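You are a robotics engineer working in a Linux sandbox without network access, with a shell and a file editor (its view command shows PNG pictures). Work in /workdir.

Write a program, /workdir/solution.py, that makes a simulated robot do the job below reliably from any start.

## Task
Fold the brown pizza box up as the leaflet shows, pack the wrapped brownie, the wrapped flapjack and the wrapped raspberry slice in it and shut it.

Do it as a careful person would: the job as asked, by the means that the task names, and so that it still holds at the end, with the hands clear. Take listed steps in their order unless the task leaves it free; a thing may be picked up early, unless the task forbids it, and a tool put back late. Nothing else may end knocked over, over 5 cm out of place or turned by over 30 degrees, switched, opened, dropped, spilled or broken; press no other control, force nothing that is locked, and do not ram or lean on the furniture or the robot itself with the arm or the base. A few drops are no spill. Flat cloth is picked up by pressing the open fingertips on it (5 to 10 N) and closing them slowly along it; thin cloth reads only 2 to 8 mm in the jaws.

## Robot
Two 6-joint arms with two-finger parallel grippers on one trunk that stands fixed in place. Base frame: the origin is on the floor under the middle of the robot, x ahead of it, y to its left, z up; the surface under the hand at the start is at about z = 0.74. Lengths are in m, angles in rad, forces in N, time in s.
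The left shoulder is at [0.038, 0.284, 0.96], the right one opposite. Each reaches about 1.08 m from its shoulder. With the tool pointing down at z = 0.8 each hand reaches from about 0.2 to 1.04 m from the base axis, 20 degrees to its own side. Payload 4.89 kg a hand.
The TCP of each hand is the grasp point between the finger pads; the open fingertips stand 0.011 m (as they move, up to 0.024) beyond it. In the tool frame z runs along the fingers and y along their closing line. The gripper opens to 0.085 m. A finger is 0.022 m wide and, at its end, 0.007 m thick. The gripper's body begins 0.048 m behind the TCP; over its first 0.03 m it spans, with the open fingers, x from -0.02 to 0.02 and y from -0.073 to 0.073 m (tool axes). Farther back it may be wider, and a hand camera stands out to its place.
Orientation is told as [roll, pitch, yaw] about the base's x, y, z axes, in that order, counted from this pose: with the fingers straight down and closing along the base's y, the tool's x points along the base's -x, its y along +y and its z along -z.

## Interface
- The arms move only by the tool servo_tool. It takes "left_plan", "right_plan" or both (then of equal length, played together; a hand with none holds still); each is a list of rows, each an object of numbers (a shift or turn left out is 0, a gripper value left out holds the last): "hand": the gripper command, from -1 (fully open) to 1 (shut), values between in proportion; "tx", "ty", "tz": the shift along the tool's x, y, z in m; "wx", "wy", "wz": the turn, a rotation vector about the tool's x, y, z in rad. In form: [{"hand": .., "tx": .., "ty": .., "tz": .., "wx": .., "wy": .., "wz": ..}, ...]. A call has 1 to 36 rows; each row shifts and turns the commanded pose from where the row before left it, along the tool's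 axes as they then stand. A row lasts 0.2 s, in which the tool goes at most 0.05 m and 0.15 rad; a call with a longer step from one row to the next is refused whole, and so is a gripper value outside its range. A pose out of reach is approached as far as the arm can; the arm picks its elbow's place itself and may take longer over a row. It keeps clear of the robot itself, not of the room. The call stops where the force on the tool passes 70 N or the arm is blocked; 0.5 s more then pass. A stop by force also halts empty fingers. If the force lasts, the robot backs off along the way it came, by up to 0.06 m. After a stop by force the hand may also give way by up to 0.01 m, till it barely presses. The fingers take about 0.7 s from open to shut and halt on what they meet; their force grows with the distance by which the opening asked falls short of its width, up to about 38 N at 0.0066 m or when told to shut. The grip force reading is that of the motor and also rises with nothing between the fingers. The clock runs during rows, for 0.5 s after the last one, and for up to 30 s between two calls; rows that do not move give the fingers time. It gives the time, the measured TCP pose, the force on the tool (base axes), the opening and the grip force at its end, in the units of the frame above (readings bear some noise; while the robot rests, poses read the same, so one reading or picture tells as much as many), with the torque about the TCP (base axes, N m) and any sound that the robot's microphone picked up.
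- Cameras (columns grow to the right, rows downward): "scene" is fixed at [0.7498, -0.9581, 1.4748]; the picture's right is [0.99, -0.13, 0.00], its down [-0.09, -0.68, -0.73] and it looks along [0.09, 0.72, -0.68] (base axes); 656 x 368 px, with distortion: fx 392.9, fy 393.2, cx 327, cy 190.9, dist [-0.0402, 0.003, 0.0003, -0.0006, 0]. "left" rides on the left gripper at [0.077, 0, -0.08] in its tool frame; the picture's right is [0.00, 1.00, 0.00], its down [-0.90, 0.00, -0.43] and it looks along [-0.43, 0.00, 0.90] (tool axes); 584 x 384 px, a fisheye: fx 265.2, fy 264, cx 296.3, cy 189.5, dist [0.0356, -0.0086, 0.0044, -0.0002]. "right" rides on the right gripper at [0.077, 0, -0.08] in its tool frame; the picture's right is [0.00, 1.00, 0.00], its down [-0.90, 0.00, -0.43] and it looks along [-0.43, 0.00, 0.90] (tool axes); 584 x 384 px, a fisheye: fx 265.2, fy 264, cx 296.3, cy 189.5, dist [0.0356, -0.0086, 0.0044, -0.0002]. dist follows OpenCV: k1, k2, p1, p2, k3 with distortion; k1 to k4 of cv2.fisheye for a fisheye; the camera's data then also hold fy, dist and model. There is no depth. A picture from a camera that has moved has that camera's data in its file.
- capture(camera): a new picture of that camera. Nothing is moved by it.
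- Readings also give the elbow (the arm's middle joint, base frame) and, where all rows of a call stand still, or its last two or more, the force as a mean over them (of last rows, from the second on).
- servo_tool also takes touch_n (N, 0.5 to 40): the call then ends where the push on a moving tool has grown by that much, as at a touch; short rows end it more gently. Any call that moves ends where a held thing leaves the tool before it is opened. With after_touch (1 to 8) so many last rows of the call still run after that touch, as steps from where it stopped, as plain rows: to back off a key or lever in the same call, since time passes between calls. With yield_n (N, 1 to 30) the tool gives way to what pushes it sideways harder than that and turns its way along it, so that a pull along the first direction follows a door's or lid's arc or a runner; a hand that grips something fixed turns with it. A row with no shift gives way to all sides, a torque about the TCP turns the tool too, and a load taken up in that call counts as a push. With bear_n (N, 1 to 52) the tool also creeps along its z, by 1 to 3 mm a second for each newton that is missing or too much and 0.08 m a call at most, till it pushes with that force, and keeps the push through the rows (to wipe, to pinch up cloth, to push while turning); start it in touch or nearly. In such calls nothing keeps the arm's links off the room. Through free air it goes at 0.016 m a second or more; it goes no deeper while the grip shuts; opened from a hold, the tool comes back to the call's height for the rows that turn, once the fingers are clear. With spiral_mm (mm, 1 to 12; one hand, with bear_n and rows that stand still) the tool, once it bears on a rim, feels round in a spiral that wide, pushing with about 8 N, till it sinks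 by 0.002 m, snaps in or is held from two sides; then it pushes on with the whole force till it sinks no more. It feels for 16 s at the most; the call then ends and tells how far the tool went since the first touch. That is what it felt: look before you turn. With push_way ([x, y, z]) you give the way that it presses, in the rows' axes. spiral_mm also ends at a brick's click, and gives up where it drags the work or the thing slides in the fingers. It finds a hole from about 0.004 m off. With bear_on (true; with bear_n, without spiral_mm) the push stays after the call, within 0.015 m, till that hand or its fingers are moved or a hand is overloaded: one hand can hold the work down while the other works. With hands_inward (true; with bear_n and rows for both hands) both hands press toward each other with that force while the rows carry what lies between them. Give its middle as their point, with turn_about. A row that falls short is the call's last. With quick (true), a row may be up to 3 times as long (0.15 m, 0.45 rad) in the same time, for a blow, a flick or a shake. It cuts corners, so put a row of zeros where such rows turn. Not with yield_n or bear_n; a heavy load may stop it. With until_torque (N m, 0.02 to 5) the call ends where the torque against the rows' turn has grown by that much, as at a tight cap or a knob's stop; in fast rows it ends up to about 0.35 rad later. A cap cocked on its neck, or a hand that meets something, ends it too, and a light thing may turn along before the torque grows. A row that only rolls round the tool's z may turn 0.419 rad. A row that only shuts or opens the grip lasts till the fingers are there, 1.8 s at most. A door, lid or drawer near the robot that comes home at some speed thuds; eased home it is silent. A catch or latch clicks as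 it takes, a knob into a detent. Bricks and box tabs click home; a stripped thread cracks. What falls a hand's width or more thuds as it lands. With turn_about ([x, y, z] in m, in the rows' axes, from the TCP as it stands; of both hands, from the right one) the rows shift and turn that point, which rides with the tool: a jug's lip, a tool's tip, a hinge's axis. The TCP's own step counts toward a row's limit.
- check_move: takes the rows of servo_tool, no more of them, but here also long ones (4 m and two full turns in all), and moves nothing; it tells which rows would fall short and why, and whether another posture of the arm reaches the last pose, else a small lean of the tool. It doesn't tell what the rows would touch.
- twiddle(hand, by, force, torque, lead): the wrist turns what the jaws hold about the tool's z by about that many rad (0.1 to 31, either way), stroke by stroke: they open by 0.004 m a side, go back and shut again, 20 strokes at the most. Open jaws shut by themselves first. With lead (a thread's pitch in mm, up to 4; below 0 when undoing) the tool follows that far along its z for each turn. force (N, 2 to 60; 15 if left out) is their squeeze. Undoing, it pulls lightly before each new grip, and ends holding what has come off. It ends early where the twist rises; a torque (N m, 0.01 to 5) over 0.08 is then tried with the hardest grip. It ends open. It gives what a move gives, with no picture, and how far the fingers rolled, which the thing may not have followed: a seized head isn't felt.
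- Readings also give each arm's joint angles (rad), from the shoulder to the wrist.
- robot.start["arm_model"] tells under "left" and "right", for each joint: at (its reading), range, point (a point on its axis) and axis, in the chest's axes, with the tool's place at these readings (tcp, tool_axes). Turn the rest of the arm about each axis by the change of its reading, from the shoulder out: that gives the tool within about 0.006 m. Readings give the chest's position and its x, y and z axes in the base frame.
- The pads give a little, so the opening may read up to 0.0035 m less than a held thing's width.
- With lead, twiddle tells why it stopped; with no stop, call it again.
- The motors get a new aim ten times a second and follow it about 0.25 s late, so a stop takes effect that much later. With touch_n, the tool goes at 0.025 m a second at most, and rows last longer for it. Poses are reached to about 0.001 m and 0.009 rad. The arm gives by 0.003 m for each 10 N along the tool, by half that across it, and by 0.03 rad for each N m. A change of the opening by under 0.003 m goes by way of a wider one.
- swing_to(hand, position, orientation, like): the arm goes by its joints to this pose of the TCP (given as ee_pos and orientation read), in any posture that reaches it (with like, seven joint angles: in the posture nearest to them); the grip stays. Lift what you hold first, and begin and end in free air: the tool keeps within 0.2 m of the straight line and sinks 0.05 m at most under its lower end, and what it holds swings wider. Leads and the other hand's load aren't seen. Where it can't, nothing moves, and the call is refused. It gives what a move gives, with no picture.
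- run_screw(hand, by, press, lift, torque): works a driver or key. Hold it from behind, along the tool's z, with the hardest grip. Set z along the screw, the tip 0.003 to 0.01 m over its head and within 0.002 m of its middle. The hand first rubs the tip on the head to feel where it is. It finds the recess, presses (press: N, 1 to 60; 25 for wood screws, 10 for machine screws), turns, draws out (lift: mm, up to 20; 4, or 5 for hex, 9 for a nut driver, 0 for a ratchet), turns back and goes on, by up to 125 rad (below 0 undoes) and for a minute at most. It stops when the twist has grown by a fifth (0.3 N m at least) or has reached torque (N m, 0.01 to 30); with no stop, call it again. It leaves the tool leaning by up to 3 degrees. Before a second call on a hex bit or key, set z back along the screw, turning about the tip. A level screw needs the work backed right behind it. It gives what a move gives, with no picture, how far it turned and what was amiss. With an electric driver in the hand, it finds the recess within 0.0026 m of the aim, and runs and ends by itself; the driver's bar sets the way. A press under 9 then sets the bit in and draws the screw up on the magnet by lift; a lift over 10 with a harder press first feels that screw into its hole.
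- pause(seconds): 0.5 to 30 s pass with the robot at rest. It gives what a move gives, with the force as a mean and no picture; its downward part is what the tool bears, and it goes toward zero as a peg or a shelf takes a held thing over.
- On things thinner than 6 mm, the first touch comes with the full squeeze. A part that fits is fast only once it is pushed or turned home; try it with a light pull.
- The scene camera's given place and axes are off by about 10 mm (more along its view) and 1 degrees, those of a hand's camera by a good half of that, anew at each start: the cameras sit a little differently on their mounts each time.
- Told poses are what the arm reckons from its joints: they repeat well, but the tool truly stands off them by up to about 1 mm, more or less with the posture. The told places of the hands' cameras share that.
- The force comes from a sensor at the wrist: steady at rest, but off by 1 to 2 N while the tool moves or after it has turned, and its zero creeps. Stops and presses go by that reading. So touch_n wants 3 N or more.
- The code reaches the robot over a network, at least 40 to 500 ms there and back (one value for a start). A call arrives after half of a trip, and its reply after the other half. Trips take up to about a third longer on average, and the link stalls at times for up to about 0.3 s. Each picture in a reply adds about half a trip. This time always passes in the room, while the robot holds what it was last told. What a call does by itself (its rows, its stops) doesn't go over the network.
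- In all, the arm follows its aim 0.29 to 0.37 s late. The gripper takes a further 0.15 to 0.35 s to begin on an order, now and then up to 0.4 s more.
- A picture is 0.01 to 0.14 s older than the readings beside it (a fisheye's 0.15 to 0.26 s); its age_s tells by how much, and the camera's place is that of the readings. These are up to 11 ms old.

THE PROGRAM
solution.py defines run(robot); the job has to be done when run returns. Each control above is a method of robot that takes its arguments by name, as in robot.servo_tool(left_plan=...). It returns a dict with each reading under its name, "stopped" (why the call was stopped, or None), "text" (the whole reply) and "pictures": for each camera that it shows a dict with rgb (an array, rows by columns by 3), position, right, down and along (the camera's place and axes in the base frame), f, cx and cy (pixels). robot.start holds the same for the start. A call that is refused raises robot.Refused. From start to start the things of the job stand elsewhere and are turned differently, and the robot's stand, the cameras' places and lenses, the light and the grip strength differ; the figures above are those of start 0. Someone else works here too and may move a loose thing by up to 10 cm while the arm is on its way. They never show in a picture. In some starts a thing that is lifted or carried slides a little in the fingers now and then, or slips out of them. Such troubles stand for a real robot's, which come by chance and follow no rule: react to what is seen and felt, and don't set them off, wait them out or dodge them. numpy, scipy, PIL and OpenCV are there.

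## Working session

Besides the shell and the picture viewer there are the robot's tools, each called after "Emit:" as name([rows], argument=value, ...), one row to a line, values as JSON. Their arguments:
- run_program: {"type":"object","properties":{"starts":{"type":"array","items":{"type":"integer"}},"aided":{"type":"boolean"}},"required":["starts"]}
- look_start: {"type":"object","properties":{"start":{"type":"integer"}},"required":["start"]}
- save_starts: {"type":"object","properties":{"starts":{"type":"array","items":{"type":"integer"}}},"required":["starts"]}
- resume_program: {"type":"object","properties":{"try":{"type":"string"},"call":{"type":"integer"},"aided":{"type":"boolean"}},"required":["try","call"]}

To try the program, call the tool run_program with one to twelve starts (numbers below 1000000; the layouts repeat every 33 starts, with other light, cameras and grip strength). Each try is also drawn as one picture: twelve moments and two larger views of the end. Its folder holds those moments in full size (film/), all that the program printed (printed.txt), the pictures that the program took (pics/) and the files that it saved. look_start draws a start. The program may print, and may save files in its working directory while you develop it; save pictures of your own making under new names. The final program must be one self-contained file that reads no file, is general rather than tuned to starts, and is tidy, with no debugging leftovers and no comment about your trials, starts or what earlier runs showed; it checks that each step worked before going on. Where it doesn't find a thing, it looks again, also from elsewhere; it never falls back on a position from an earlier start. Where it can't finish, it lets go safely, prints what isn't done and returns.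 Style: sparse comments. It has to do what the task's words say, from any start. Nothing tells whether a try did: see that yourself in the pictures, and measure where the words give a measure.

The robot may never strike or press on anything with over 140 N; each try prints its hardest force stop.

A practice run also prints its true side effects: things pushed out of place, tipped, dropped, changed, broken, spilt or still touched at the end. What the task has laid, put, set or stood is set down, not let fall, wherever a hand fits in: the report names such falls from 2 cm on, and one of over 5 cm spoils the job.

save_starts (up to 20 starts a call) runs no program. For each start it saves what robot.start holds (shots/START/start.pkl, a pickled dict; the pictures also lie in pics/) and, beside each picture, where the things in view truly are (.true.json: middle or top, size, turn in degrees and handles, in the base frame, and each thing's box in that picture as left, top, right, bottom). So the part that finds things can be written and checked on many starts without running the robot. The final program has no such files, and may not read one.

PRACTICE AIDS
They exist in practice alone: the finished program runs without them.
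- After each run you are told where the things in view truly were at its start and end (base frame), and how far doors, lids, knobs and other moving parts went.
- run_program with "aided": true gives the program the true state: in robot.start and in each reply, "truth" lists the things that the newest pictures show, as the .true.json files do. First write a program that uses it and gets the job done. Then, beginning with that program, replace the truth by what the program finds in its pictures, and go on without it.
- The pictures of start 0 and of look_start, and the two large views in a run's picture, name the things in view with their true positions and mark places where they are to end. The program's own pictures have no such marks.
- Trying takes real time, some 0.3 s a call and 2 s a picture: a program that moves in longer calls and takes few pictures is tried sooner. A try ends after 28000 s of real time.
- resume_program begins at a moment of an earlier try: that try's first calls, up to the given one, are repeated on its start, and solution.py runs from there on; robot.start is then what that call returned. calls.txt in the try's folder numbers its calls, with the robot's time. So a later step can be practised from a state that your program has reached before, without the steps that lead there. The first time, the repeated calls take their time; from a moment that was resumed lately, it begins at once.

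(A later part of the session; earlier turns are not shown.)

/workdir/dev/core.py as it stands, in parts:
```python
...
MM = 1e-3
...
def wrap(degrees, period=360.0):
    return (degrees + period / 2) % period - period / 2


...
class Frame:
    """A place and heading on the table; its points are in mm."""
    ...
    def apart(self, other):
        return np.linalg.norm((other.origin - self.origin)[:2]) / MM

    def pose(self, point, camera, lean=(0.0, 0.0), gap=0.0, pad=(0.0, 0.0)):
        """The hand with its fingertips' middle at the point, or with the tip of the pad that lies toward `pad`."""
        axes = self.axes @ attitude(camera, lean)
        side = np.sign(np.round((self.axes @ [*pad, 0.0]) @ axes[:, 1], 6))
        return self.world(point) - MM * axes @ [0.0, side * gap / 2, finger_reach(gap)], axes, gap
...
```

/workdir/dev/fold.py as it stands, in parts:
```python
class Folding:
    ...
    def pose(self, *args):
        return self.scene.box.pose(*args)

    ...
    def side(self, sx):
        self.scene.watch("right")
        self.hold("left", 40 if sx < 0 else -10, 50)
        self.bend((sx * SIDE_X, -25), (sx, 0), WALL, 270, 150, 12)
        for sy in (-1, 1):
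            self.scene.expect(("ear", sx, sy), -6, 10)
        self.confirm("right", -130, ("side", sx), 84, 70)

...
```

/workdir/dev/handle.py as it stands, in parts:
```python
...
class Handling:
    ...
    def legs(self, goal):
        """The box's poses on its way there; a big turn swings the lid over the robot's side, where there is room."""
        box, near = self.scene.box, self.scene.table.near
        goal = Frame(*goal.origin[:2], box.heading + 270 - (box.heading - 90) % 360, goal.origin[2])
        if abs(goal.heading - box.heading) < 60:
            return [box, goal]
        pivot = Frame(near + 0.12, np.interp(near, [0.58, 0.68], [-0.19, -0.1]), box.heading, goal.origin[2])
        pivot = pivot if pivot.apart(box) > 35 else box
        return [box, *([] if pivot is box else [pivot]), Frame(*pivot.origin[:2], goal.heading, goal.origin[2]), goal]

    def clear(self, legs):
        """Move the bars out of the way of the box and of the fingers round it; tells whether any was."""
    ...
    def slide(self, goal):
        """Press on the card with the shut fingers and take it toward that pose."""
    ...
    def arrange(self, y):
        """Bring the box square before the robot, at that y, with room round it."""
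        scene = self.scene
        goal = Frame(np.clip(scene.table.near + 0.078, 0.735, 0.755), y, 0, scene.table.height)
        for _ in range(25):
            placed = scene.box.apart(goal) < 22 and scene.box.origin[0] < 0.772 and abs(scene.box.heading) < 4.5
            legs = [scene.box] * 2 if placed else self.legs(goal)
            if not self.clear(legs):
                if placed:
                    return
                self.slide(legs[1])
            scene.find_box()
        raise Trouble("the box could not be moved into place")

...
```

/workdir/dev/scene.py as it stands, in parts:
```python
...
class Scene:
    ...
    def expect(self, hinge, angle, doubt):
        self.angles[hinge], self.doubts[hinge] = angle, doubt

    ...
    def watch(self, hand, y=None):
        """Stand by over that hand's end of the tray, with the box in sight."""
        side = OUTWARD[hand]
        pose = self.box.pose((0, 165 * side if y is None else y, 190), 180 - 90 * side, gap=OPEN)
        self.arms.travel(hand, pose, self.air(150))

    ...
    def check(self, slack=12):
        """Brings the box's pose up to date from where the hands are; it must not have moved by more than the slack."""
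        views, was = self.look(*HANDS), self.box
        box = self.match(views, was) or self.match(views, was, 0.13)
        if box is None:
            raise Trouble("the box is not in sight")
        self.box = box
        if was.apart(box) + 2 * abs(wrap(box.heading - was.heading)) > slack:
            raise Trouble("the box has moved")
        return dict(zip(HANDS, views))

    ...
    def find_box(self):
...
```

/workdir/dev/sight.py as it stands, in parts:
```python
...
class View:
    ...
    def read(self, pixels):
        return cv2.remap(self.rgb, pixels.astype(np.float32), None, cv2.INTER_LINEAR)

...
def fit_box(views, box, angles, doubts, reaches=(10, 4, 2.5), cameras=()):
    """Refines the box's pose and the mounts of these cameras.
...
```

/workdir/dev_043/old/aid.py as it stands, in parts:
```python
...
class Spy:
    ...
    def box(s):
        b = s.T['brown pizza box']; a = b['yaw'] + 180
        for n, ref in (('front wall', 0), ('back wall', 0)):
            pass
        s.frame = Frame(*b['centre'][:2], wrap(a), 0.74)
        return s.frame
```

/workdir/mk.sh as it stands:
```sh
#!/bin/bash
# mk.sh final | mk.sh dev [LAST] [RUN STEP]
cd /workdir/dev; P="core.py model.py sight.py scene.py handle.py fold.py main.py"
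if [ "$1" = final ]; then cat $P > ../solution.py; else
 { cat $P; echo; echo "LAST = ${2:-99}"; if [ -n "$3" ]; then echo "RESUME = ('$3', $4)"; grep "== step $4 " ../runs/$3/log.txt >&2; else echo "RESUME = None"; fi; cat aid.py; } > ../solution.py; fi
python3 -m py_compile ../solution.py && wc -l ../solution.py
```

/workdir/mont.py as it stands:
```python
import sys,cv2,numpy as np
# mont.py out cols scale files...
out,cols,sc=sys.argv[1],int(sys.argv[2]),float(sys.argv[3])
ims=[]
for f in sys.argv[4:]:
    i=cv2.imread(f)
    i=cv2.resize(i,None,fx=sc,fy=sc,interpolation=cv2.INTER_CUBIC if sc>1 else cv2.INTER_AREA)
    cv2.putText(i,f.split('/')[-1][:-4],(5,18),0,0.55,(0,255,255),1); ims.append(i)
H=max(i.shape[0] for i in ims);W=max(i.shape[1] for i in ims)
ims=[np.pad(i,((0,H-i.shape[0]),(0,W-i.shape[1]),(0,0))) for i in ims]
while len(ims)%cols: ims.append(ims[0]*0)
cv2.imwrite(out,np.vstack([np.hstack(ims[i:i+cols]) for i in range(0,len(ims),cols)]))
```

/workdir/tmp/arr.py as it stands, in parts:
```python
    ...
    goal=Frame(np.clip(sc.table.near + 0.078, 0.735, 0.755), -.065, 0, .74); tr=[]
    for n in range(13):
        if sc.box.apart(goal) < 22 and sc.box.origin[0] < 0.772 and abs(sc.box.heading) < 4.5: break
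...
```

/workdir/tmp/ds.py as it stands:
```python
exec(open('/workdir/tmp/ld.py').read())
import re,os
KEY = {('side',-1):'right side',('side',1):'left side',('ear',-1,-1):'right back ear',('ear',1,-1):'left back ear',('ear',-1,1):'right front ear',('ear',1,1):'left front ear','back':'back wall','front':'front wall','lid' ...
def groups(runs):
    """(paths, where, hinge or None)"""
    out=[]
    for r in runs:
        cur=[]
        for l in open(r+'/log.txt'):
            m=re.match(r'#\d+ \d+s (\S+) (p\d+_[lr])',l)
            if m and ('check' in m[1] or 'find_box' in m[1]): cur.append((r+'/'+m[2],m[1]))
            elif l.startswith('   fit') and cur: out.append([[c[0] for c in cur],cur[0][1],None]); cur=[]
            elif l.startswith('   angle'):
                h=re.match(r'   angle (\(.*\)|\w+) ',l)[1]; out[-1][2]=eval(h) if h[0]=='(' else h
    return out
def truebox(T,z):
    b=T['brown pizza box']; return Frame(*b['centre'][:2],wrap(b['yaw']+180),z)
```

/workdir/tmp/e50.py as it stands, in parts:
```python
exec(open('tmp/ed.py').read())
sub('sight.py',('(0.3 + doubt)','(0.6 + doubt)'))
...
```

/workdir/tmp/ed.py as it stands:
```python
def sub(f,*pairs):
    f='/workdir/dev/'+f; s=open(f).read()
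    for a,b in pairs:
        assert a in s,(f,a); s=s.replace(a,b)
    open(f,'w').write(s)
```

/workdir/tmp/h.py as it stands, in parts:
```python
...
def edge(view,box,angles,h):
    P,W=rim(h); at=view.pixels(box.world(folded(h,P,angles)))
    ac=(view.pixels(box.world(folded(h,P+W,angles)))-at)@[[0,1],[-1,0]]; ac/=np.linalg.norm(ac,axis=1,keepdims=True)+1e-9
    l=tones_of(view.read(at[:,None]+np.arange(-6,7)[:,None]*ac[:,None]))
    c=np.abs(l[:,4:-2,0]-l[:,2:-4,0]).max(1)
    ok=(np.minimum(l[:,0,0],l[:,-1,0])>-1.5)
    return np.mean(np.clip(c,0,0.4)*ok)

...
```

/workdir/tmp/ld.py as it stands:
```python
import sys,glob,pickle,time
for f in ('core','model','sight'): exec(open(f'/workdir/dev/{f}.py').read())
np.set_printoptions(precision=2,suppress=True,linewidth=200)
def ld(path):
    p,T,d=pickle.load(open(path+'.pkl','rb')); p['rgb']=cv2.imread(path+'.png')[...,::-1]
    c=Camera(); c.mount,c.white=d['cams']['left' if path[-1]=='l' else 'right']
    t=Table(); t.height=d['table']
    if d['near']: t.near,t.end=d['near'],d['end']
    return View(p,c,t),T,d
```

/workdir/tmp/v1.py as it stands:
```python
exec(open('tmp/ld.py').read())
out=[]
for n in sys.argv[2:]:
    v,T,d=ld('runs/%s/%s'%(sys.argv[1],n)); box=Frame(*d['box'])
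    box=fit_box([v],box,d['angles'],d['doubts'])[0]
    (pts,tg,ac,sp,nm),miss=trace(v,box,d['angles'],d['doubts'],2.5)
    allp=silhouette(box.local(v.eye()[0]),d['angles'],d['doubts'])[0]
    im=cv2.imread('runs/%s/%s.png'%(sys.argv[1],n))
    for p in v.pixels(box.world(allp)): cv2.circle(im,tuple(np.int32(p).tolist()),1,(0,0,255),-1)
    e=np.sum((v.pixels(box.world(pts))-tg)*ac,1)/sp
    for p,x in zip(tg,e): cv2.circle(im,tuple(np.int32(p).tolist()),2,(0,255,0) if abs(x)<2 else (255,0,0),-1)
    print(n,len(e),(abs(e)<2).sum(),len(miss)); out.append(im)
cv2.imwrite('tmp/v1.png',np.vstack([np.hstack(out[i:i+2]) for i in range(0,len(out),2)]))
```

```bash
cd /workdir && grep -B7 -A1 "^!! Could" runs/044_start1/log.txt | cut -c1-170 | head -40; echo ------; grep -B9 -A3 "slipped" runs/044_start2/log.txt | cut -c1-200
```

```text
#186 352s ear.watch.travel L(0.4,165.2,190.0) F(1,-1,2) w85
#187 355s ear.hold.travel R(-0.2,-47.4,69.4) F(-1,0,-2) w85
#188 356s ear.hold.travel R(-0.3,-48.5,68.6) F(-2,0,-2) w85
#190 357s hold.check.look p190_l
#191 357s hold.check.look p191_r
   fit n2 (740.3,-82.8)1.9 q0.44 s0.26 err [-0.7 -0.8] -0.1
   fit n2 (740.3,-82.8)1.9 q0.44 s0.26 err [-0.7 -0.8] -0.1
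!! Could not turn the ears in yet: the box is not in sight.
#192 359s let_go.settle L(0.5,165.0,190.0) F(1,-1,2) w85
--
#205 380s ear.watch.travel L(0.1,165.1,189.9) F(1,-0,1) w85
#206 384s ear.hold.travel R(-0.6,-47.6,68.1) F(-2,-0,-2) w85
#207 385s ear.hold.travel R(0.0,-48.1,67.9) F(-2,-0,-2) w85
#209 386s hold.check.look p209_l
#210 386s hold.check.look p210_r
   fit n2 (740.3,-82.6)1.9 q0.42 s0.23 err [-0.7 -0.6] -0.1
   fit n2 (740.3,-82.6)1.9 q0.42 s0.23 err [-0.7 -0.6] -0.1
!! Could not turn the ears in yet: the box is not in sight.
#211 388s let_go.settle L(0.1,164.8,190.0) F(1,-0,1) w85
--
#224 409s ear.watch.travel L(0.2,164.7,189.3) F(1,-0,2) w85
#225 410s ear.watch.travel L(-0.6,165.3,190.4) F(1,-0,1) w85
#226 414s ear.hold.travel R(-0.2,-47.6,68.5) F(-1,-1,-2) w85
#228 415s hold.check.look p228_l
#229 415s hold.check.look p229_r
   fit n2 (740.1,-82.7)1.9 q0.43 s0.24 err [-0.9 -0.7] -0.1
   fit n2 (740.1,-82.7)1.9 q0.43 s0.24 err [-0.9 -0.7] -0.1
!! Could not turn the ears in yet: the box is not in sight.
#230 418s let_go.settle L(-0.5,165.3,190.4) F(1,0,2) w85
--
   bar flap [756. 296.] 8 err [ 1.8 -2.4] -0.4
#243 438s ear.watch.travel L(-0.2,165.0,190.3) F(1,0,2) w85
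#244 442s ear.hold.travel R(0.7,-48.3,68.8) F(-1,-0,-2) w85
#246 443s hold.check.look p246_l
#247 443s hold.check.look p247_r
   fit n2 (740.3,-82.5)1.9 q0.44 s0.23 err [-0.7 -0.5] -0.1
   fit n2 (740.3,-82.5)1.9 q0.44 s0.23 err [-0.7 -0.5] -0.1
!! Could not turn the ears in yet: the box is not in sight.
#248 445s let_go.settle L(-0.2,165.3,190.2) F(1,-0,2) w85
------
#43 78s clear.pick.look p043_l
   bar flap [770. 161.] 163 err [ 0.2 -0.6] -0.1
   bar brow [715. 339.] 42 err [ 4.6 -2.6] 5.8
#44 81s clear.pick.travel L(-30.4,330.0,33.6) F(1,1,-0) w63
#45 82s clear.pick.lower L(-30.2,330.1,14.3) F(1,-0,0) w63
#46 84s clear.pick.grip L(-30.2,330.2,9.9) F(0,0,-0) w40
#47 87s put_aside.carry.travel L(-77.2,505.7,46.8) F(-1,1,-0) w33 flap=(761,174,751)-19/t0 stop 7 (left hand): the held thing left the tool;  one
#48 88s put_aside.carry.travel L(-110.0,621.3,47.0) F(-1,-1,-0) w33
#49 90s put_aside.carry.travel L(-110.5,623.8,46.6) F(-0,-1,0) w33
!! Could not fold the sides up yet: the flapjack slipped out of the fingers.
#50 91s let_go.rise.shift L(-110.1,624.0,176.5) F(-0,-1,-0) w33
#51 93s let_go.settle L(-110.4,623.8,176.5) F(-0,-1,-1) w33
#52 94s let_go.settle R(-215.5,-221.2,249.4) F(1,0,-0) w85
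--
#526 1048s pack.pick.look p526_l
   bar flap [673. 450.] 0 err [0.4 0.6] 0.3
#527 1050s pack.pick.travel L(-65.3,457.6,61.9) F(-0,-0,-0) w63
#528 1052s pack.pick.travel L(-65.9,458.3,61.9) F(-1,-0,-0) w63
#529 1054s pack.pick.lower L(-66.3,458.2,14.3) F(0,0,0) w63
#530 1057s pack.pick.grip L(-66.3,458.2,10.1) F(0,0,0) w40
#531 1059s pack.carry.travel L(-46.1,324.4,81.1) F(0,2,0) w33 flap=(673,452,751)-3/t0 stop 7 (left hand): the held thing left the tool;  one
#532 1062s pack.carry.travel L(-1.5,-3.5,83.3) F(0,0,-0) w33
#533 1063s pack.carry.travel L(0.4,-7.0,82.2) F(0,1,1) w33
!! Could not pack the flapjack yet: the flapjack slipped out of the fingers.
#534 1065s let_go.rise.shift L(0.5,-7.1,176.7) F(1,0,-1) w33
#535 1066s let_go.settle L(0.5,-7.1,176.5) F(1,0,-1) w33
#536 1068s let_go.settle R(-0.3,-200.5,189.5) F(2,-0,-1) w85
```

```bash
cd /workdir && ls runs/044_start8/film | head -20 | tr '\n' ' '; grep -E "p[0-9]+_r" runs/044_start8/log.txt | sed -n '10,24p' | cut -c1-80 | tr '\n' ';'; tail -60 runs/044_start8/log.txt | grep -E "box=|^!!" | cut -c1-200; grep -n "box=" runs/044_start8/log.txt | tail -5 | cut -c1-220
```

```text
00_0s.png 01_77s.png 02_160s.png 03_390s.png 04_665s.png 05_915s.png 06_1259s.png 07_1723s.png 08_2242s.png 09_2760s.png 10_3220s.png 11_3713s.png #129 232s slide.check.look p129_r;#146 266s find_box.overlook.look p146_r;#156 283s slide.check.look p156_r;#173 317s find_box.overlook.look p173_r;#182 333s slide.check.look p182_r;#198 366s find_box.overlook.look p198_r;#207 382s slide.check.look p207_r;#223 414s find_box.overlook.look p223_r;#230 429s slide.check.look p230_r;#247 462s find_box.overlook.look p247_r;#258 481s slide.check.look p258_r;#275 514s find_box.overlook.look p275_r;#285 532s slide.check.look p285_r;#301 564s find_box.overlook.look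 p301_r;#311 582s slide.check.look p311_r;!! Could not fold the sides up yet: the box was not found.
!! Could not fold the sides up yet: the box was not found.
!! Not done: fold the sides up, turn the ears in, fold the front wall up, lock the inner wall, fold the wings up, fold the flap up, pack the brownie, pack the flapjack, pack the raspberry slice, raise
1851:#1848 3533s arrange.slide.lower L(-87.8,88.2,4.6) F(0,0,1) w0 box=(690,-177,742)-69/t0 stop 6 (left hand): the force on the tool changed by as much as was asked; 
1852:#1849 3540s arrange.slide.together L(-123.1,-14.6,19.9) F(-0,0,-0) w0 R(124.5,15.7,19.7) F(0,0,-0) w0 box=(690,-177,742)-68/t0
1879:#1876 3592s arrange.slide.together L(-91.2,-10.9,19.4) F(-0,-0,-0) w0 R(173.2,5.8,19.4) F(-1,0,-0) w0 box=(640,-185,754)-62/t12 BW=-3
1882:#1879 3595s slide.rise.shift L(-91.4,-11.1,86.8) F(0,0,-0) w0 box=(525,-159,669)-82/t54 IW=-1 WT=-1 FW=-3 BW=-2
1883:#1880 3596s slide.rise.settle L(-91.4,-10.9,86.7) F(0,0,-0) w0 box=(655,-45,2)-98/t0 heard: thud, thud
```

```bash
cd /workdir && python3 mont.py tmp/m.png 2 1 runs/044_start8/p301_r.png runs/044_start8/p311_r.png runs/044_start8/p198_r.png runs/044_start8/film/05_915s.png; sed -n '1800,1850p' runs/044_start8/log.txt | grep -E "together|fit" | cut -c1-170
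```

```text
#1796 3440s arrange.slide.together L(27.2,15.3,19.7) F(-1,0,-0) w0 R(226.0,-94.4,20.1) F(-1,0,0) w0 box=(691,-178,742)-69/t0
   fit n2 (692.2,-177.9)-68.6 q0.97 s0.18 err [1.2 0.1] 0.4
   fit n2 (691.7,-177.1)-68.6 q0.93 s0.18 err [0.7 0.9] 0.4
#1821 3488s arrange.slide.together L(-123.5,-15.8,19.4) F(-0,-0,-0) w0 R(124.4,15.3,19.9) F(-0,-0,-1) w0 box=(690,-177,742)-69/t0
   fit n2 (701.6,-187.6)-20.8 q0.06 s0.97 err [ 11.6 -10.6] 48.2
   fit n2 (691.3,-177.3)-68.3 q0.97 s0.18 err [ 1.3 -0.3] 0.7
   fit n2 (690.7,-176.7)-68.3 q0.91 s0.19 err [0.7 0.3] 0.7
```

View /workdir/tmp/m.png

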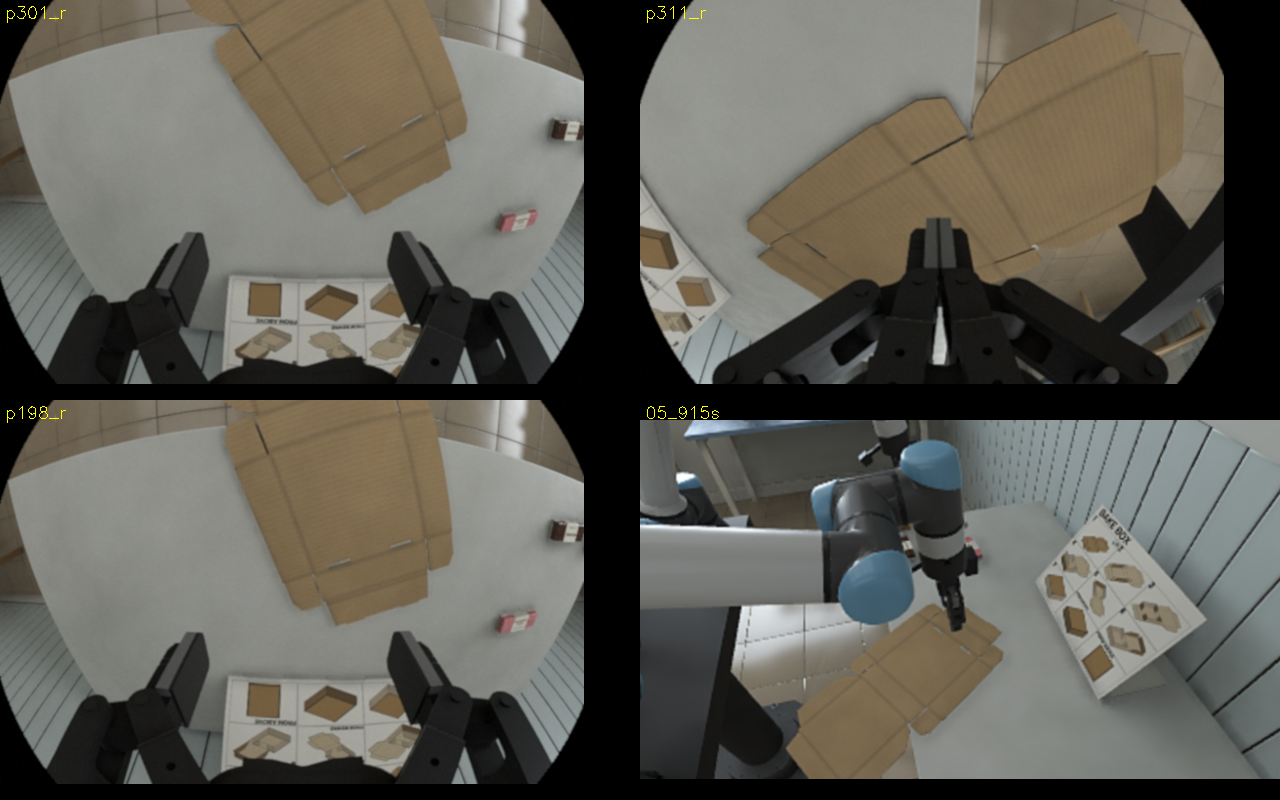

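```bash
cd /workdir && python3 tmp/v1.py 044_start1 p190_l p191_r; python3 - <<'E'
exec(open('/workdir/tmp/ds.py').read())
L=[ld('runs/044_start1/'+p) for p in ('p190_l','p191_r')]; vs=[l[0] for l in L]; T,d=L[-1][1:]
tb=truebox(T,d['table']); print(d['angles'],d['doubts']); print({k[16:]:round(v['now']) for k,v in T.items() if 'now' in v})
for v in ([vs[0]],[vs[1]],vs):
    b,q,s=fit_box(v,tb,d['angles'],d['doubts']); print('%s %.1f q%.2f'%(np.round((b.origin-tb.origin)[:2]*1000,1),b.heading-tb.heading,q))
E
grep -E "fit n" runs/044_start[012]/log.txt | sed -E 's/.*(start[0-9]+).* q([0-9.]+) .*err \[ *([-0-9.]+) +([-0-9. ]+)\].*/\1 \2 \3 \4/' | awk '$2<0.7 && $3*$3+$4*$4<16' | tr '\n' ';'; sed -n '/== step 8/,/tabs did not/p' runs/044_start2/log.txt | cut -c1-190 | grep -vE "look|settle"
```

```text
p190_l 85 85 84
p191_r 74 56 2
{('ear', -1, -1): 90.0, ('ear', -1, 1): -6, ('side', -1): 84.0, ('ear', 1, -1): 105.0, ('ear', 1, 1): -6, ('side', 1): 111.0} {('ear', -1, -1): 8, ('ear', -1, 1): 10, ('side', -1): 6, ('ear', 1, -1): 8, ('ear', 1, 1): 10, ('side', 1): 6}
{'right side': 82, 'back wall': 0, 'right back ear': 93, 'front wall': 0, 'right front ear': -7, 'left side': 81, 'left back ear': 92, 'lid': 0, 'wall top': 0, 'right lid wing': 0, 'inner wall': 0, 'left lid wing': 0, 'left front ear': -1, 'lid flap': 0}
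[-0.2 -1. ] -0.0 q0.41
[-2.6  0.8] -0.2 q0.57
[-1.7 -0.6] -0.4 q0.48
start0 0.66 -0.6 0. ;start0 0.67 0.1 1. ;start1 0.56 -0.2 2.3;start1 0.59 0.5 2.3;start1 0.58 0.2 3.1;start1 0.69 -0.3 2.8;start1 0.67 0.4 3.9;start1 0.68 0.4 2.8;start1 0.68 1. 3.3;start1 0.59 -1.9 2.9;start1 0.44 -0.7 -0.8;start1 0.44 -0.7 -0.8;start1 0.42 -0.7 -0.6;start1 0.42 -0.7 -0.6;start1 0.43 -0.9 -0.7;start1 0.43 -0.9 -0.7;start1 0.44 -0.7 -0.5;start1 0.44 -0.7 -0.5;start1 0.45 -0.9 -0.8;start1 0.45 -0.9 -0.8;start1 0.48 -0.3 -1. ;start1 0.53 0.3 -1. ;start1 0.62 -3.1 0.2;start1 0.53 -1. -0.1;start1 0.68 0.5 3.5;start1 0.57 -2.2 2.1;start1 0.64 -0.4 0.8;start1 0.66 -0.5 1. ;start2 0.69 -0.9 2. ;start2 0.69 -0.6 -0.2;start2 0.68 -0.9 -0.1;== step 8 fold the front wall up () call 241 real 722
#242 510s front.nudge_side.travel L(126.9,59.1,38.1) F(0,2,1) w0
#243 511s front.nudge_side.travel L(126.8,60.3,38.2) F(1,1,1) w0
#244 514s front.nudge_side L(115.8,60.9,36.9) F(1,1,1) w0 LS=85
#245 515s nudge_side.rise.shift L(116.1,60.6,72.1) F(1,1,1) w0
#246 517s front.nudge_side.travel L(-126.8,60.7,36.4) F(1,2,2) w0
#247 518s front.nudge_side.travel L(-125.7,60.0,37.9) F(1,1,1) w0
#248 521s front.nudge_side L(-115.7,60.0,37.3) F(1,2,0) w0 RS=85
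#249 522s nudge_side.rise.shift L(-116.3,59.9,72.8) F(1,1,0) w0
#250 524s front.pry.travel L(0.8,168.4,73.7) F(-0,1,1) w85
#251 526s front.pry.travel L(-0.8,167.6,73.1) F(-1,1,0) w85
   fit n2 (750.1,-75.1)2.1 q0.68 s0.16 err [-0.9 -0.1] 0.1
#255 532s front.pry.lower L(-0.6,167.8,6.4) F(0,-0,-0) w85
#256 533s front.pry L(-0.2,159.8,2.3) F(-1,12,2) w86 box=(751,-76,741)2/t0
#257 534s front.pry L(-0.2,159.5,2.1) F(1,16,2) w86
#258 537s front.pry L(0.1,140.2,41.1) F(-1,12,9) w86 IW=38 WT=14
#259 544s front L(-0.4,38.2,66.7) F(1,2,3) w85 IW=85 WT=10 FW=72
#261 548s front L(-1.3,105.7,107.8) F(-0,-0,-1) w85 box=(752,-76,741)2/t0 IW=46 WT=2 FW=37
#262 552s confirm.watch.travel L(-1.4,199.9,189.6) F(4,3,-3) w85
#263 553s confirm.watch.travel L(-0.4,199.7,189.7) F(4,3,-3) w85
   fit n2 (750.4,-77.2)2.5 q0.70 s0.37 err [-1.6 -1.2] 0.5
   angle front 36.0 true 37.2
== step 9 lock the inner wall () call 266 real 804
#267 560s roll.travel L(-45.1,214.0,101.3) F(1,1,1) w48
#268 561s roll L(-45.3,214.4,47.4) F(2,0,1) w48
#269 566s roll L(-44.8,80.8,60.2) F(2,3,2) w48 IW=69 WT=7 FW=90
#270 568s roll L(-44.5,77.9,48.6) F(2,2,3) w48 WT=10 IW=83
#271 570s roll L(-44.9,79.7,38.8) F(2,3,3) w44 WT=11 IW=100 FW=87
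#272 571s roll L(-44.8,82.4,37.1) F(1,0,2) w54 WT=9 IW=101 FW=88 stop 3 (left hand): the held thing left the tool;  one
#273 572s roll L(-44.6,81.6,32.9) F(2,3,4) w40 RFE=89 WT=10 IW=112 FW=86 LFE=89
#274 574s roll L(-45.1,83.6,27.3) F(0,4,-1) w32 RFE=90 WT=9 IW=126 FW=90 RS=86 LS=86 LFE=90 stop 2 (left hand): the held thing left the tool;  one
#275 576s roll L(-45.4,83.1,28.5) F(3,-1,3) w33 IW=124 RS=85 LS=85
#276 577s roll L(-45.7,85.2,25.7) F(3,1,3) w28 WT=15 IW=127 RS=86 LS=86 stop 2 (left hand): the held thing left the tool;  one
#277 578s roll L(-45.6,85.7,25.3) F(2,-1,5) w27 WT=17
#278 579s roll L(-45.7,87.7,23.8) F(2,-3,5) w22 WT=27 IW=126
#279 581s roll L(-45.8,91.3,19.5) F(-0,-2,7) w15 WT=45 IW=123 RS=87 LS=87
#280 583s roll L(-45.4,93.2,17.9) F(-1,1,9) w12 WT=53 IW=122 RS=88 LS=88
#281 585s roll.rise.shift R(-2.8,-45.0,61.3) F(-1,-1,-1) w85 IW=121 WT=55
#283 588s roll.thumb.travel R(63.9,87.3,72.0) F(-1,-0,1) w0 box=(752,-77,741)2/t0 IW=120
#284 590s roll.thumb R(64.4,87.3,59.8) F(-1,0,0) w0
#285 591s roll.thumb R(64.2,87.3,55.1) F(-1,-0,2) w0
#286 593s roll.thumb R(64.2,87.2,54.7) F(-3,-1,8) w0 WT=57
#287 594s roll.thumb R(64.3,87.4,54.4) F(-4,-2,14) w0 box=(752,-77,742)2/t0 IW=119 WT=58
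#288 595s roll.thumb R(64.3,87.5,54.1) F(-5,-2,18) w0 box=(753,-77,742)2/t0 IW=118 WT=60
#289 596s roll.thumb R(64.2,87.3,53.3) F(-6,-2,22) w0 IW=109 WT=70 BW=-1
#290 597s roll.thumb R(64.4,87.4,53.2) F(-8,-3,27) w0
#291 598s roll.thumb R(64.6,87.4,53.1) F(-9,-3,33) w0 box=(753,-77,742)3/t1
#292 599s roll.thumb R(64.7,87.6,53.0) F(-10,-3,38) w0 box=(754,-77,742)3/t1
#293 601s roll.thumb R(64.3,87.7,90.6) F(-1,-0,-0) w0 box=(754,-77,742)3/t0 IW=112 WT=67 BW=0
#294 604s roll.grip L(-46.1,92.7,15.5) F(1,-1,-0) w39 box=(752,-68,741)2/t0 RFE=89 IW=97 FW=87 WT=50 LFE=89
#295 605s roll.rise.shift L(-46.4,93.1,106.5) F(0,-0,-0) w39 box=(748,-76,742)4/t0 LFE=88 IW=74 WT=38 RFE=88 LS=85 FW=52 RS=85 LBE=91 RBE=90
!! Could not lock the inner wall yet: the tabs did not click into their slots.
```

View /workdir/tmp/v1.png

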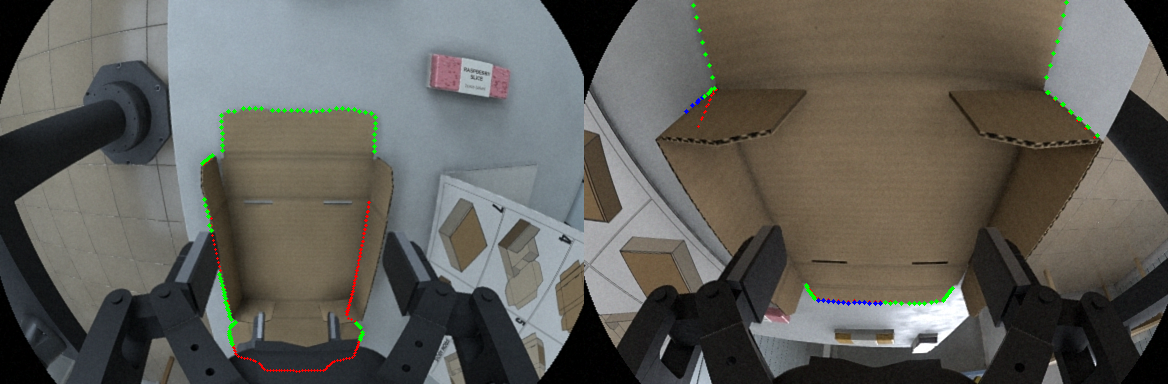

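```bash
cd /workdir && grep -h -B3 "angle ('side', 1)" runs/044_start1/log.txt; grep -h "   angle" runs/04[024]_start*/log.txt | awk '{m=$(NF-2); t=$NF; if (t!="None" && (m-t>9 || t-m>9)) print}' ; grep -h "   angle" runs/04[024]_start*/log.txt | wc -l; cat tmp/h2.py
```

```text
#161 290s confirm.check.look p161_l
#162 290s confirm.check.look p162_r
   fit n2 (740.4,-79.2)1.7 q0.68 s0.50 err [0.4 2.8] -0.3
   angle ('side', 1) 111.0 true 125.1
   angle ('side', 1) 111.0 true 125.1
   angle ('ear', 1, -1) 105.0 true 91.9
   angle ('ear', 1, 1) 105.0 true 92.2
132
exec(open('/workdir/tmp/ds.py').read())
G=[g for g in groups(sorted(glob.glob('/workdir/runs/03[789]*'))) if g[2]]
E=[];N=[]
for g in G:
    v,T,d=ld(g[0][0]); h=g[2]; an=d['angles']; b=fit_box([v],truebox(T,d['table']),an,d['doubts'])[0]
    t=time.time(); E.append((h,hinge_angle(v,b,an,h,np.arange(-21 if 'ear' in h else 0,121,3))-T['brown pizza box '+KEY[h]]['now']))
    o={('side',-1):('side',1),('ear',-1,-1):('ear',1,-1),('ear',-1,1):('ear',1,1),('wing',-1):('wing',1),('wing',1):'flap',('side',1):('ear',-1,-1),('ear',1,1):'front'}.get(h)
    if o and o not in (('side',1),) or o and ('side',1) not in an: N.append((o,hinge_angle(v,b,{**an,o:85},o,np.arange(-21 if 'ear' in o else 0,121,3))))
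print([(str(h),round(e)) for h,e in E if abs(e)>3.5],len(E)); print(N)
```

```bash
cd /workdir && sed -n '/#143 /,/#190 /p' runs/044_start1/log.txt | cut -c1-170 | grep -vE "look|settle"; python3 mont.py tmp/m.png 2 1 runs/044_start1/p161_l.png runs/044_start1/p162_r.png
```

```text
   fit n2 (740.4,-77.1)2.3 q0.67 s0.31 err [0.4 3.9] -0.7
#144 249s side.hold L(-10.4,49.8,68.7) F(0,0,0) w85
#145 252s side.hold.lower L(-10.4,49.5,7.0) F(-0,0,0) w85
#146 254s side.hold.bear L(-9.0,49.5,5.0) F(-10,4,44) w86
#147 256s bend.pry.travel R(106.8,-24.9,73.6) F(0,0,0) w85
   fit n2 (737.0,-76.8)2.4 q0.64 s0.46 err [-3.   4.2] -0.6
#151 261s bend.pry.lower R(106.0,-26.1,6.5) F(-1,0,0) w85
#152 262s side.bend.pry R(100.9,-27.5,3.8) F(17,-1,-0) w86 box=(739,-82,741)2/t0 LS=2
#153 265s side.bend.pry R(82.2,-27.8,40.6) F(11,-3,6) w86 LS=50
#154 269s side.bend R(16.8,-26.8,31.2) F(4,-1,9) w86 LS=140 LFE=-8 LBE=-8
#155 281s side.bend.wait LS=141 LFE=-14 LBE=-14
#156 284s side.bend R(62.6,-26.4,43.4) F(-1,0,0) w85 LS=125 LFE=-1 LBE=-1
#157 285s bend.rise.shift R(62.4,-26.9,119.0) F(-0,-0,-0) w85
#158 288s confirm.watch.travel R(-0.2,-132.8,191.0) F(-0,0,-1) w85
#159 289s confirm.watch.travel R(-0.3,-129.5,189.8) F(-1,-0,-0) w85
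   fit n2 (740.4,-79.2)1.7 q0.68 s0.50 err [0.4 2.8] -0.3
   angle ('side', 1) 111.0 true 125.1
== step 4 turn the ears in (-1, -1) call 162 real 462
#163 294s ear.travel R(-124.2,-131.2,64.6) F(2,1,2) w0
#164 297s ear.lower R(-123.9,-131.7,9.0) F(-0,0,0) w0
#165 303s ear R(-64.5,-62.7,8.4) F(-0,-0,-0) w0 RBE=157 RS=82
#167 312s ear R(-59.5,-115.0,7.8) F(-0,2,0) w0 RBE=93
#168 313s ear.rise.shift R(-59.8,-115.3,70.7) F(-0,1,-0) w0
#169 317s confirm.watch.travel R(-0.6,-164.0,187.9) F(-3,-1,-3) w85
#170 318s confirm.watch.travel R(-0.4,-164.6,189.7) F(-2,-1,-3) w85
   fit n2 (741.0,-78.7)1.8 q0.68 s0.37 err [1.  3.3] -0.2
   angle ('ear', -1, -1) 90.0 true 92.8
== step 5 turn the ears in (1, -1) call 173 real 505
#174 324s ear.travel R(124.0,-130.9,65.7) F(-1,-0,0) w0 LS=84
#175 327s ear.lower R(123.9,-130.5,10.9) F(0,0,0) w0
#176 331s ear R(63.7,-63.5,11.2) F(-1,-0,-0) w0 LBE=156 LS=81
#177 338s ear.wait box=(741,-82,741)2/t0
#178 340s ear R(58.8,-115.8,10.1) F(-0,1,0) w0 LBE=92
#179 342s ear.rise.shift R(58.7,-115.5,73.0) F(-0,1,-0) w0
#180 345s confirm.watch.travel R(-0.5,-164.8,190.4) F(-2,-1,-3) w85
   fit n2 (739.1,-79.1)2.4 q0.59 s0.47 err [-1.9  2.9] 0.4
   angle ('ear', 1, -1) 105.0 true 91.9
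== step 6 turn the ears in (-1, 1) call 183 real 544
#184 349s travel.rise.shift L(-9.7,51.9,116.3) F(-0,-0,0) w85
#186 352s ear.watch.travel L(0.4,165.2,190.0) F(1,-1,2) w85
#187 355s ear.hold.travel R(-0.2,-47.4,69.4) F(-1,0,-2) w85
#188 356s ear.hold.travel R(-0.3,-48.5,68.6) F(-2,0,-2) w85
```

View /workdir/tmp/m.png

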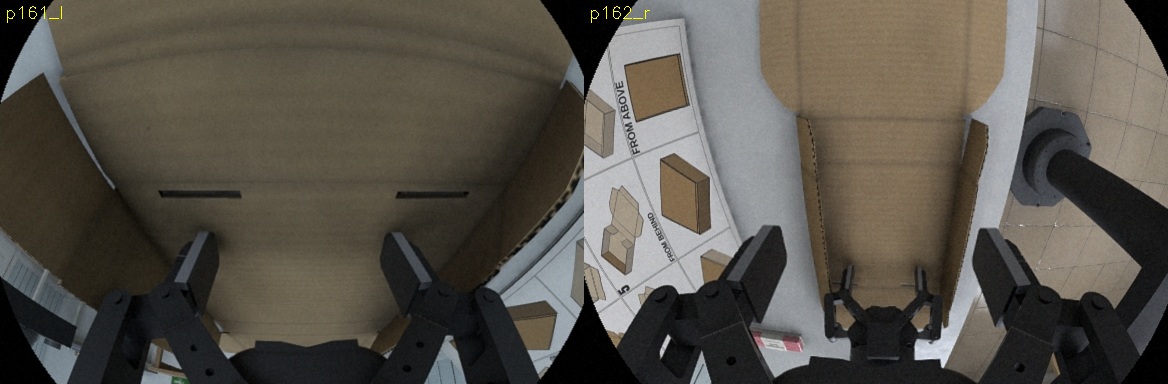

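```bash
cd /workdir && cat > tmp/e52.py <<'E'
exec(open('tmp/ed.py').read())
sub('core.py',('''        return np.linalg.norm((other.origin - self.origin)[:2]) / MM
''','''        return np.linalg.norm((other.origin - self.origin)[:2]) / MM

    def moved(self, other):
        """About how far the rim of the tray goes from this pose to the other."""
        return self.apart(other) + 2 * abs(wrap(other.heading - self.heading))
'''))
sub('scene.py',('was.apart(box) + 2 * abs(wrap(box.heading - was.heading)) > slack','was.moved(box) > slack'))
sub('handle.py',
('''        """The box's poses on its way there; a big turn swings the lid over the robot's side, where there is room."""
''','''        """The box's poses on its way there. A big turn swings the lid over the robot's side, where there is room,
        with the lid's hinge kept on the table: hanging over, it would catch on the edge."""
'''),
('''        pivot = Frame(near + 0.12, np.interp(near, [0.58, 0.68], [-0.19, -0.1]), box.heading, goal.origin[2])
        pivot = pivot if pivot.apart(box) > 35 else box
        return [box, *([] if pivot is box else [pivot]), Frame(*pivot.origin[:2], goal.heading, goal.origin[2]), goal]
''','''        pivot = near + 0.205, np.interp(near, [0.58, 0.68], [-0.14, 0.0])
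        before, after = (Frame(*pivot, pose.heading, goal.origin[2]) for pose in (box, goal))
        return [box, before, after, goal] if box.apart(before) > 22 else [box, after, goal]
'''),
('''        for _ in range(25):
            placed =''','''        stalls = 0
        for _ in range(20):
            was = scene.box
            placed ='''),
('''            if not self.clear(legs):
                if placed:
                    return
                self.slide(legs[1])
            scene.find_box()
''','''            cleared = self.clear(legs)
            if not cleared:
                if placed:
                    return
                self.slide(legs[1])
            scene.find_box()
            stalls += not cleared and was.moved(scene.box) < 5
            if stalls > 1:
                break
'''))
sub('fold.py',('''        for sy in (-1, 1):
            self.scene.expect(("ear", sx, sy), -6, 10)
''','''        self.scene.watch("left")
        for sy in (-1, 1):
            self.scene.expect(("ear", sx, sy), -6, 10)
'''))
E
python3 tmp/e52.py && sed -i 's/range(13)/range(20)/; s/n>9/n>11/' tmp/arr.py && python3 tmp/arr.py && ./mk.sh dev 4
```

```text
[((0, 1), 9), ((0, 2), 34), ((0, 3), 26), ((0, 4), 6), ((1, 1), 1), ((1, 2), 6), ((1, 3), 11), ((1, 4), 8), ((1, 5), 13), ((1, 6), 9), ((1, 7), 5), ((1, 8), 8), ((1, 9), 7), ((1, 10), 6), ((1, 11), 1)] 13.27289256168418
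1486 ../solution.py
```

Emit:
run_program(starts=[8], aided=true)

```text
start 8: the program ran to its end; ended at 700 s after 365 calls; force stops 0; side effects: none; picture: runs/045_start8/film.png
truly, at the start (base frame, m): brown pizza box middle [0.788, -0.231, 0.741], turned 5.0 degrees; wrapped brownie middle [0.686, 0.27, 0.751], turned -85.0 degrees; brown pizza box inside top [0.788, -0.229, 0.743], turned 5.0 degrees; wrapped flapjack middle [0.935, 0.048, 0.751], turned 71.0 degrees; wrapped raspberry slice middle [0.903, 0.209, 0.751], turned 96.0 degrees; brown pizza box left side middle [0.672, -0.241, 0.741], turned to 0.0 degrees (shut 90.0, open 0.0); brown pizza box left back ear middle [0.661, -0.12, 0.741], turned to 0.0 degrees (shut 90.0, open 0.0); brown pizza box left front ear middle [0.683, -0.363, 0.741], turned to -0.0 degrees (shut 90.0, open 0.0); brown pizza box back wall middle [0.777, -0.109, 0.741], turned to -0.0 degrees (shut 90.0, open 0.0); brown pizza box front wall middle [0.8, -0.352, 0.741], turned to -0.0 degrees (shut 90.0, open 0.0); brown pizza box wall top middle [0.802, -0.381, 0.741], turned to -0.0 degrees (shut 90.0, open 0.0); brown pizza box left lid wing middle [0.659, 0.001, 0.741], turned to 0.0 degrees (shut 90.0, open 0.0); brown pizza box inner wall middle [0.805, -0.409, 0.741], turned to 0.0 degrees (shut 90.0, open 0.0); brown pizza box lid flap middle [0.756, 0.12, 0.741], turned to 0.0 degrees (shut 90.0, open 0.0); brown pizza box right side middle [0.905, -0.22, 0.741], turned to 0.0 degrees (shut 90.0, open 0.0); brown pizza box lid middle [0.766, 0.008, 0.741], turned to 0.0 degrees (shut 90.0, open 0.0)
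truly, at the end (base frame, m): brown pizza box middle [0.752, -0.066, 0.741], turned 176.0 degrees; wrapped brownie middle [0.629, 0.362, 0.751], turned -90.0 degrees; brown pizza box inside top [0.752, -0.068, 0.743], turned 176.0 degrees; wrapped flapjack middle [0.749, 0.3, 0.751], turned 0.0 degrees; wrapped raspberry slice middle [0.748, 0.4, 0.751], turned 179.0 degrees; brown pizza box right lid wing middle [0.628, -0.301, 0.742], turned to 0.3 degrees (shut 90.0, open 0.0); brown pizza box right back ear middle [0.648, -0.181, 0.767], turned to -3.8 degrees (shut 90.0, open 0.0); brown pizza box lid flap middle [0.727, -0.417, 0.742], turned to 0.2 degrees (shut 90.0, open 0.0); brown pizza box lid middle [0.735, -0.305, 0.742], turned to -0.0 degrees (shut 90.0, open 0.0); brown pizza box back wall middle [0.743, -0.188, 0.742], turned to 0.0 degrees (shut 90.0, open 0.0); brown pizza box right side middle [0.658, -0.06, 0.767], turned to 84.4 degrees (shut 90.0, open 0.0); brown pizza box right front ear middle [0.664, 0.063, 0.767], turned to -4.0 degrees (shut 90.0, open 0.0); brown pizza box left lid wing middle [0.842, -0.316, 0.742], turned to 0.2 degrees (shut 90.0, open 0.0)
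truly, parts that move: brown pizza box left side turns from 90 (shut) to 0 (open) degrees: 0 at the start, 0 to 141.2 on the way, 84 at the end; brown pizza box left back ear turns from 90 (shut) to 0 (open) degrees: 0 at the start, -13.7 to 0.9 on the way, -0.8 at the end; brown pizza box left front ear turns from 90 (shut) to 0 (open) degrees: -0 at the start, -13.7 to 0.2 on the way, -0.7 at the end; brown pizza box back wall turns from 90 (shut) to 0 (open) degrees: -0 at the start, -0 to 0.1 on the way, 0 at the end; brown pizza box front wall turns from 90 (shut) to 0 (open) degrees: -0 at the start, -0 to 0.1 on the way, 0.1 at the end; brown pizza box wall top turns from 90 (shut) to 0 (open) degrees: -0 at the start, -0 to 0.5 on the way, 0.4 at the end; brown pizza box left lid wing turns from 90 (shut) to 0 (open) degrees: 0 at the start, 0 to 0.3 on the way, 0.2 at the end; brown pizza box inner wall turns from 90 (shut) to 0 (open) degrees: 0 at the start, 0 to 0 on the way, -0 at the end
Not done: turn the ears in, fold the front wall up, lock the inner wall, fold the wings up, fold the flap up, pack the brownie, pack the flapjack, pack the raspberry slice, raise the lid, bend the lid over, shut the lid.
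```

```bash
cd /workdir; grep -E "slide.together|^!!" runs/045_start8/log.txt | sed -E 's/arrange.slide.//; s/ w0//g; s/F\([^)]*\)//g' | cut -c1-150; ./mk.sh final
```

```text
#110 204s together L(-28.9,-303.6,19.5)  R(-6.8,-84.3,21.0)  box=(790,-151,741)-173/t0
#135 253s together L(44.0,-124.8,19.0)  R(-40.9,117.5,19.7)  box=(792,-147,742)-139/t0
#159 300s together L(-36.5,-116.0,20.0)  R(20.7,122.5,19.9)  box=(787,-144,742)-103/t0 LBE=1
#186 351s together L(-89.7,-73.1,19.0)  R(102.1,53.7,19.6)  box=(796,-142,742)-70/t0
#212 400s together L(-128.7,-15.2,19.8)  R(120.1,-1.5,19.8)  box=(797,-138,742)-34/t0 LBE=0
#236 447s together L(-112.8,71.2,19.8)  R(36.3,-103.7,19.3)  box=(781,-95,742)-21/t0
#262 497s together L(-109.0,113.1,18.8)  R(-8.0,-107.2,19.8)  box=(750,-64,742)-7/t0
#289 548s together L(-18.4,16.9,20.4)  R(33.9,-198.0,19.8)  box=(747,-65,742)-4/t0
!! Not done: turn the ears in, fold the front wall up, lock the inner wall, fold the wings up, fold the flap up, pack the brownie, pack the flapjack, 
1389 ../solution.py
```

Emit:
run_program(starts=[1004])

```text
start 1004: the program ran to its end; ended at 1146 s after 570 calls; force stops 0; side effects: none; picture: runs/046_start1004/film.png
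truly, at the start (base frame, m): brown pizza box middle [0.792, -0.228, 0.741], turned 147.0 degrees; wrapped brownie middle [0.733, 0.141, 0.751], turned 159.0 degrees; brown pizza box inside top [0.791, -0.23, 0.743], turned 147.0 degrees; wrapped flapjack middle [0.821, 0.261, 0.751], turned 65.0 degrees; wrapped raspberry slice middle [0.964, 0.092, 0.751], turned 73.0 degrees; brown pizza box right back ear middle [0.627, -0.266, 0.741], turned to 0.0 degrees (shut 90.0, open 0.0); brown pizza box right side middle [0.694, -0.164, 0.741], turned to 0.0 degrees (shut 90.0, open 0.0); brown pizza box right lid wing middle [0.569, -0.373, 0.741], turned to 0.0 degrees (shut 90.0, open 0.0); brown pizza box back wall middle [0.725, -0.331, 0.741], turned to -0.0 degrees (shut 90.0, open 0.0); brown pizza box right front ear middle [0.761, -0.062, 0.741], turned to -0.0 degrees (shut 90.0, open 0.0); brown pizza box lid middle [0.661, -0.429, 0.741], turned to 0.0 degrees (shut 90.0, open 0.0)
truly, at the end (base frame, m): brown pizza box middle [0.746, -0.006, 0.741], turned 179.0 degrees; brown pizza box right back ear middle [0.68, -0.098, 0.767], turned to 90.0 degrees (shut 90.0, open 0.0); brown pizza box wall top middle [0.748, 0.087, 0.793], turned to 89.6 degrees (shut 90.0, open 0.0); brown pizza box back wall middle [0.744, -0.104, 0.767], turned to 88.1 degrees (shut 90.0, open 0.0); brown pizza box front wall middle [0.748, 0.09, 0.767], turned to 89.4 degrees (shut 90.0, open 0.0)
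truly, parts that move: brown pizza box right back ear turns from 90 (shut) to 0 (open) degrees: 0 at the start, -20.1 to 154 on the way, 90 at the end; brown pizza box right side turns from 90 (shut) to 0 (open) degrees: 0 at the start, 0 to 143.4 on the way, 89.2 at the end; brown pizza box right lid wing turns from 90 (shut) to 0 (open) degrees: 0 at the start, 0 to 155.2 on the way, 88 at the end; brown pizza box back wall turns from 90 (shut) to 0 (open) degrees: -0 at the start, -1.5 to 90.5 on the way, 88.1 at the end; brown pizza box right front ear turns from 90 (shut) to 0 (open) degrees: -0 at the start, -20.2 to 154.9 on the way, 89.6 at the end; brown pizza box lid turns from 90 (shut) to 0 (open) degrees: 0 at the start, -2.4 to 92 on the way, 92 at the end; brown pizza box left back ear turns from 90 (shut) to 0 (open) degrees: 0 at the start, -19 to 153.4 on the way, 89.6 at the end; brown pizza box left side turns from 90 (shut) to 0 (open) degrees: 0 at the start, 0 to 143 on the way, 89.2 at the end
The box is folded, packed and shut.
```

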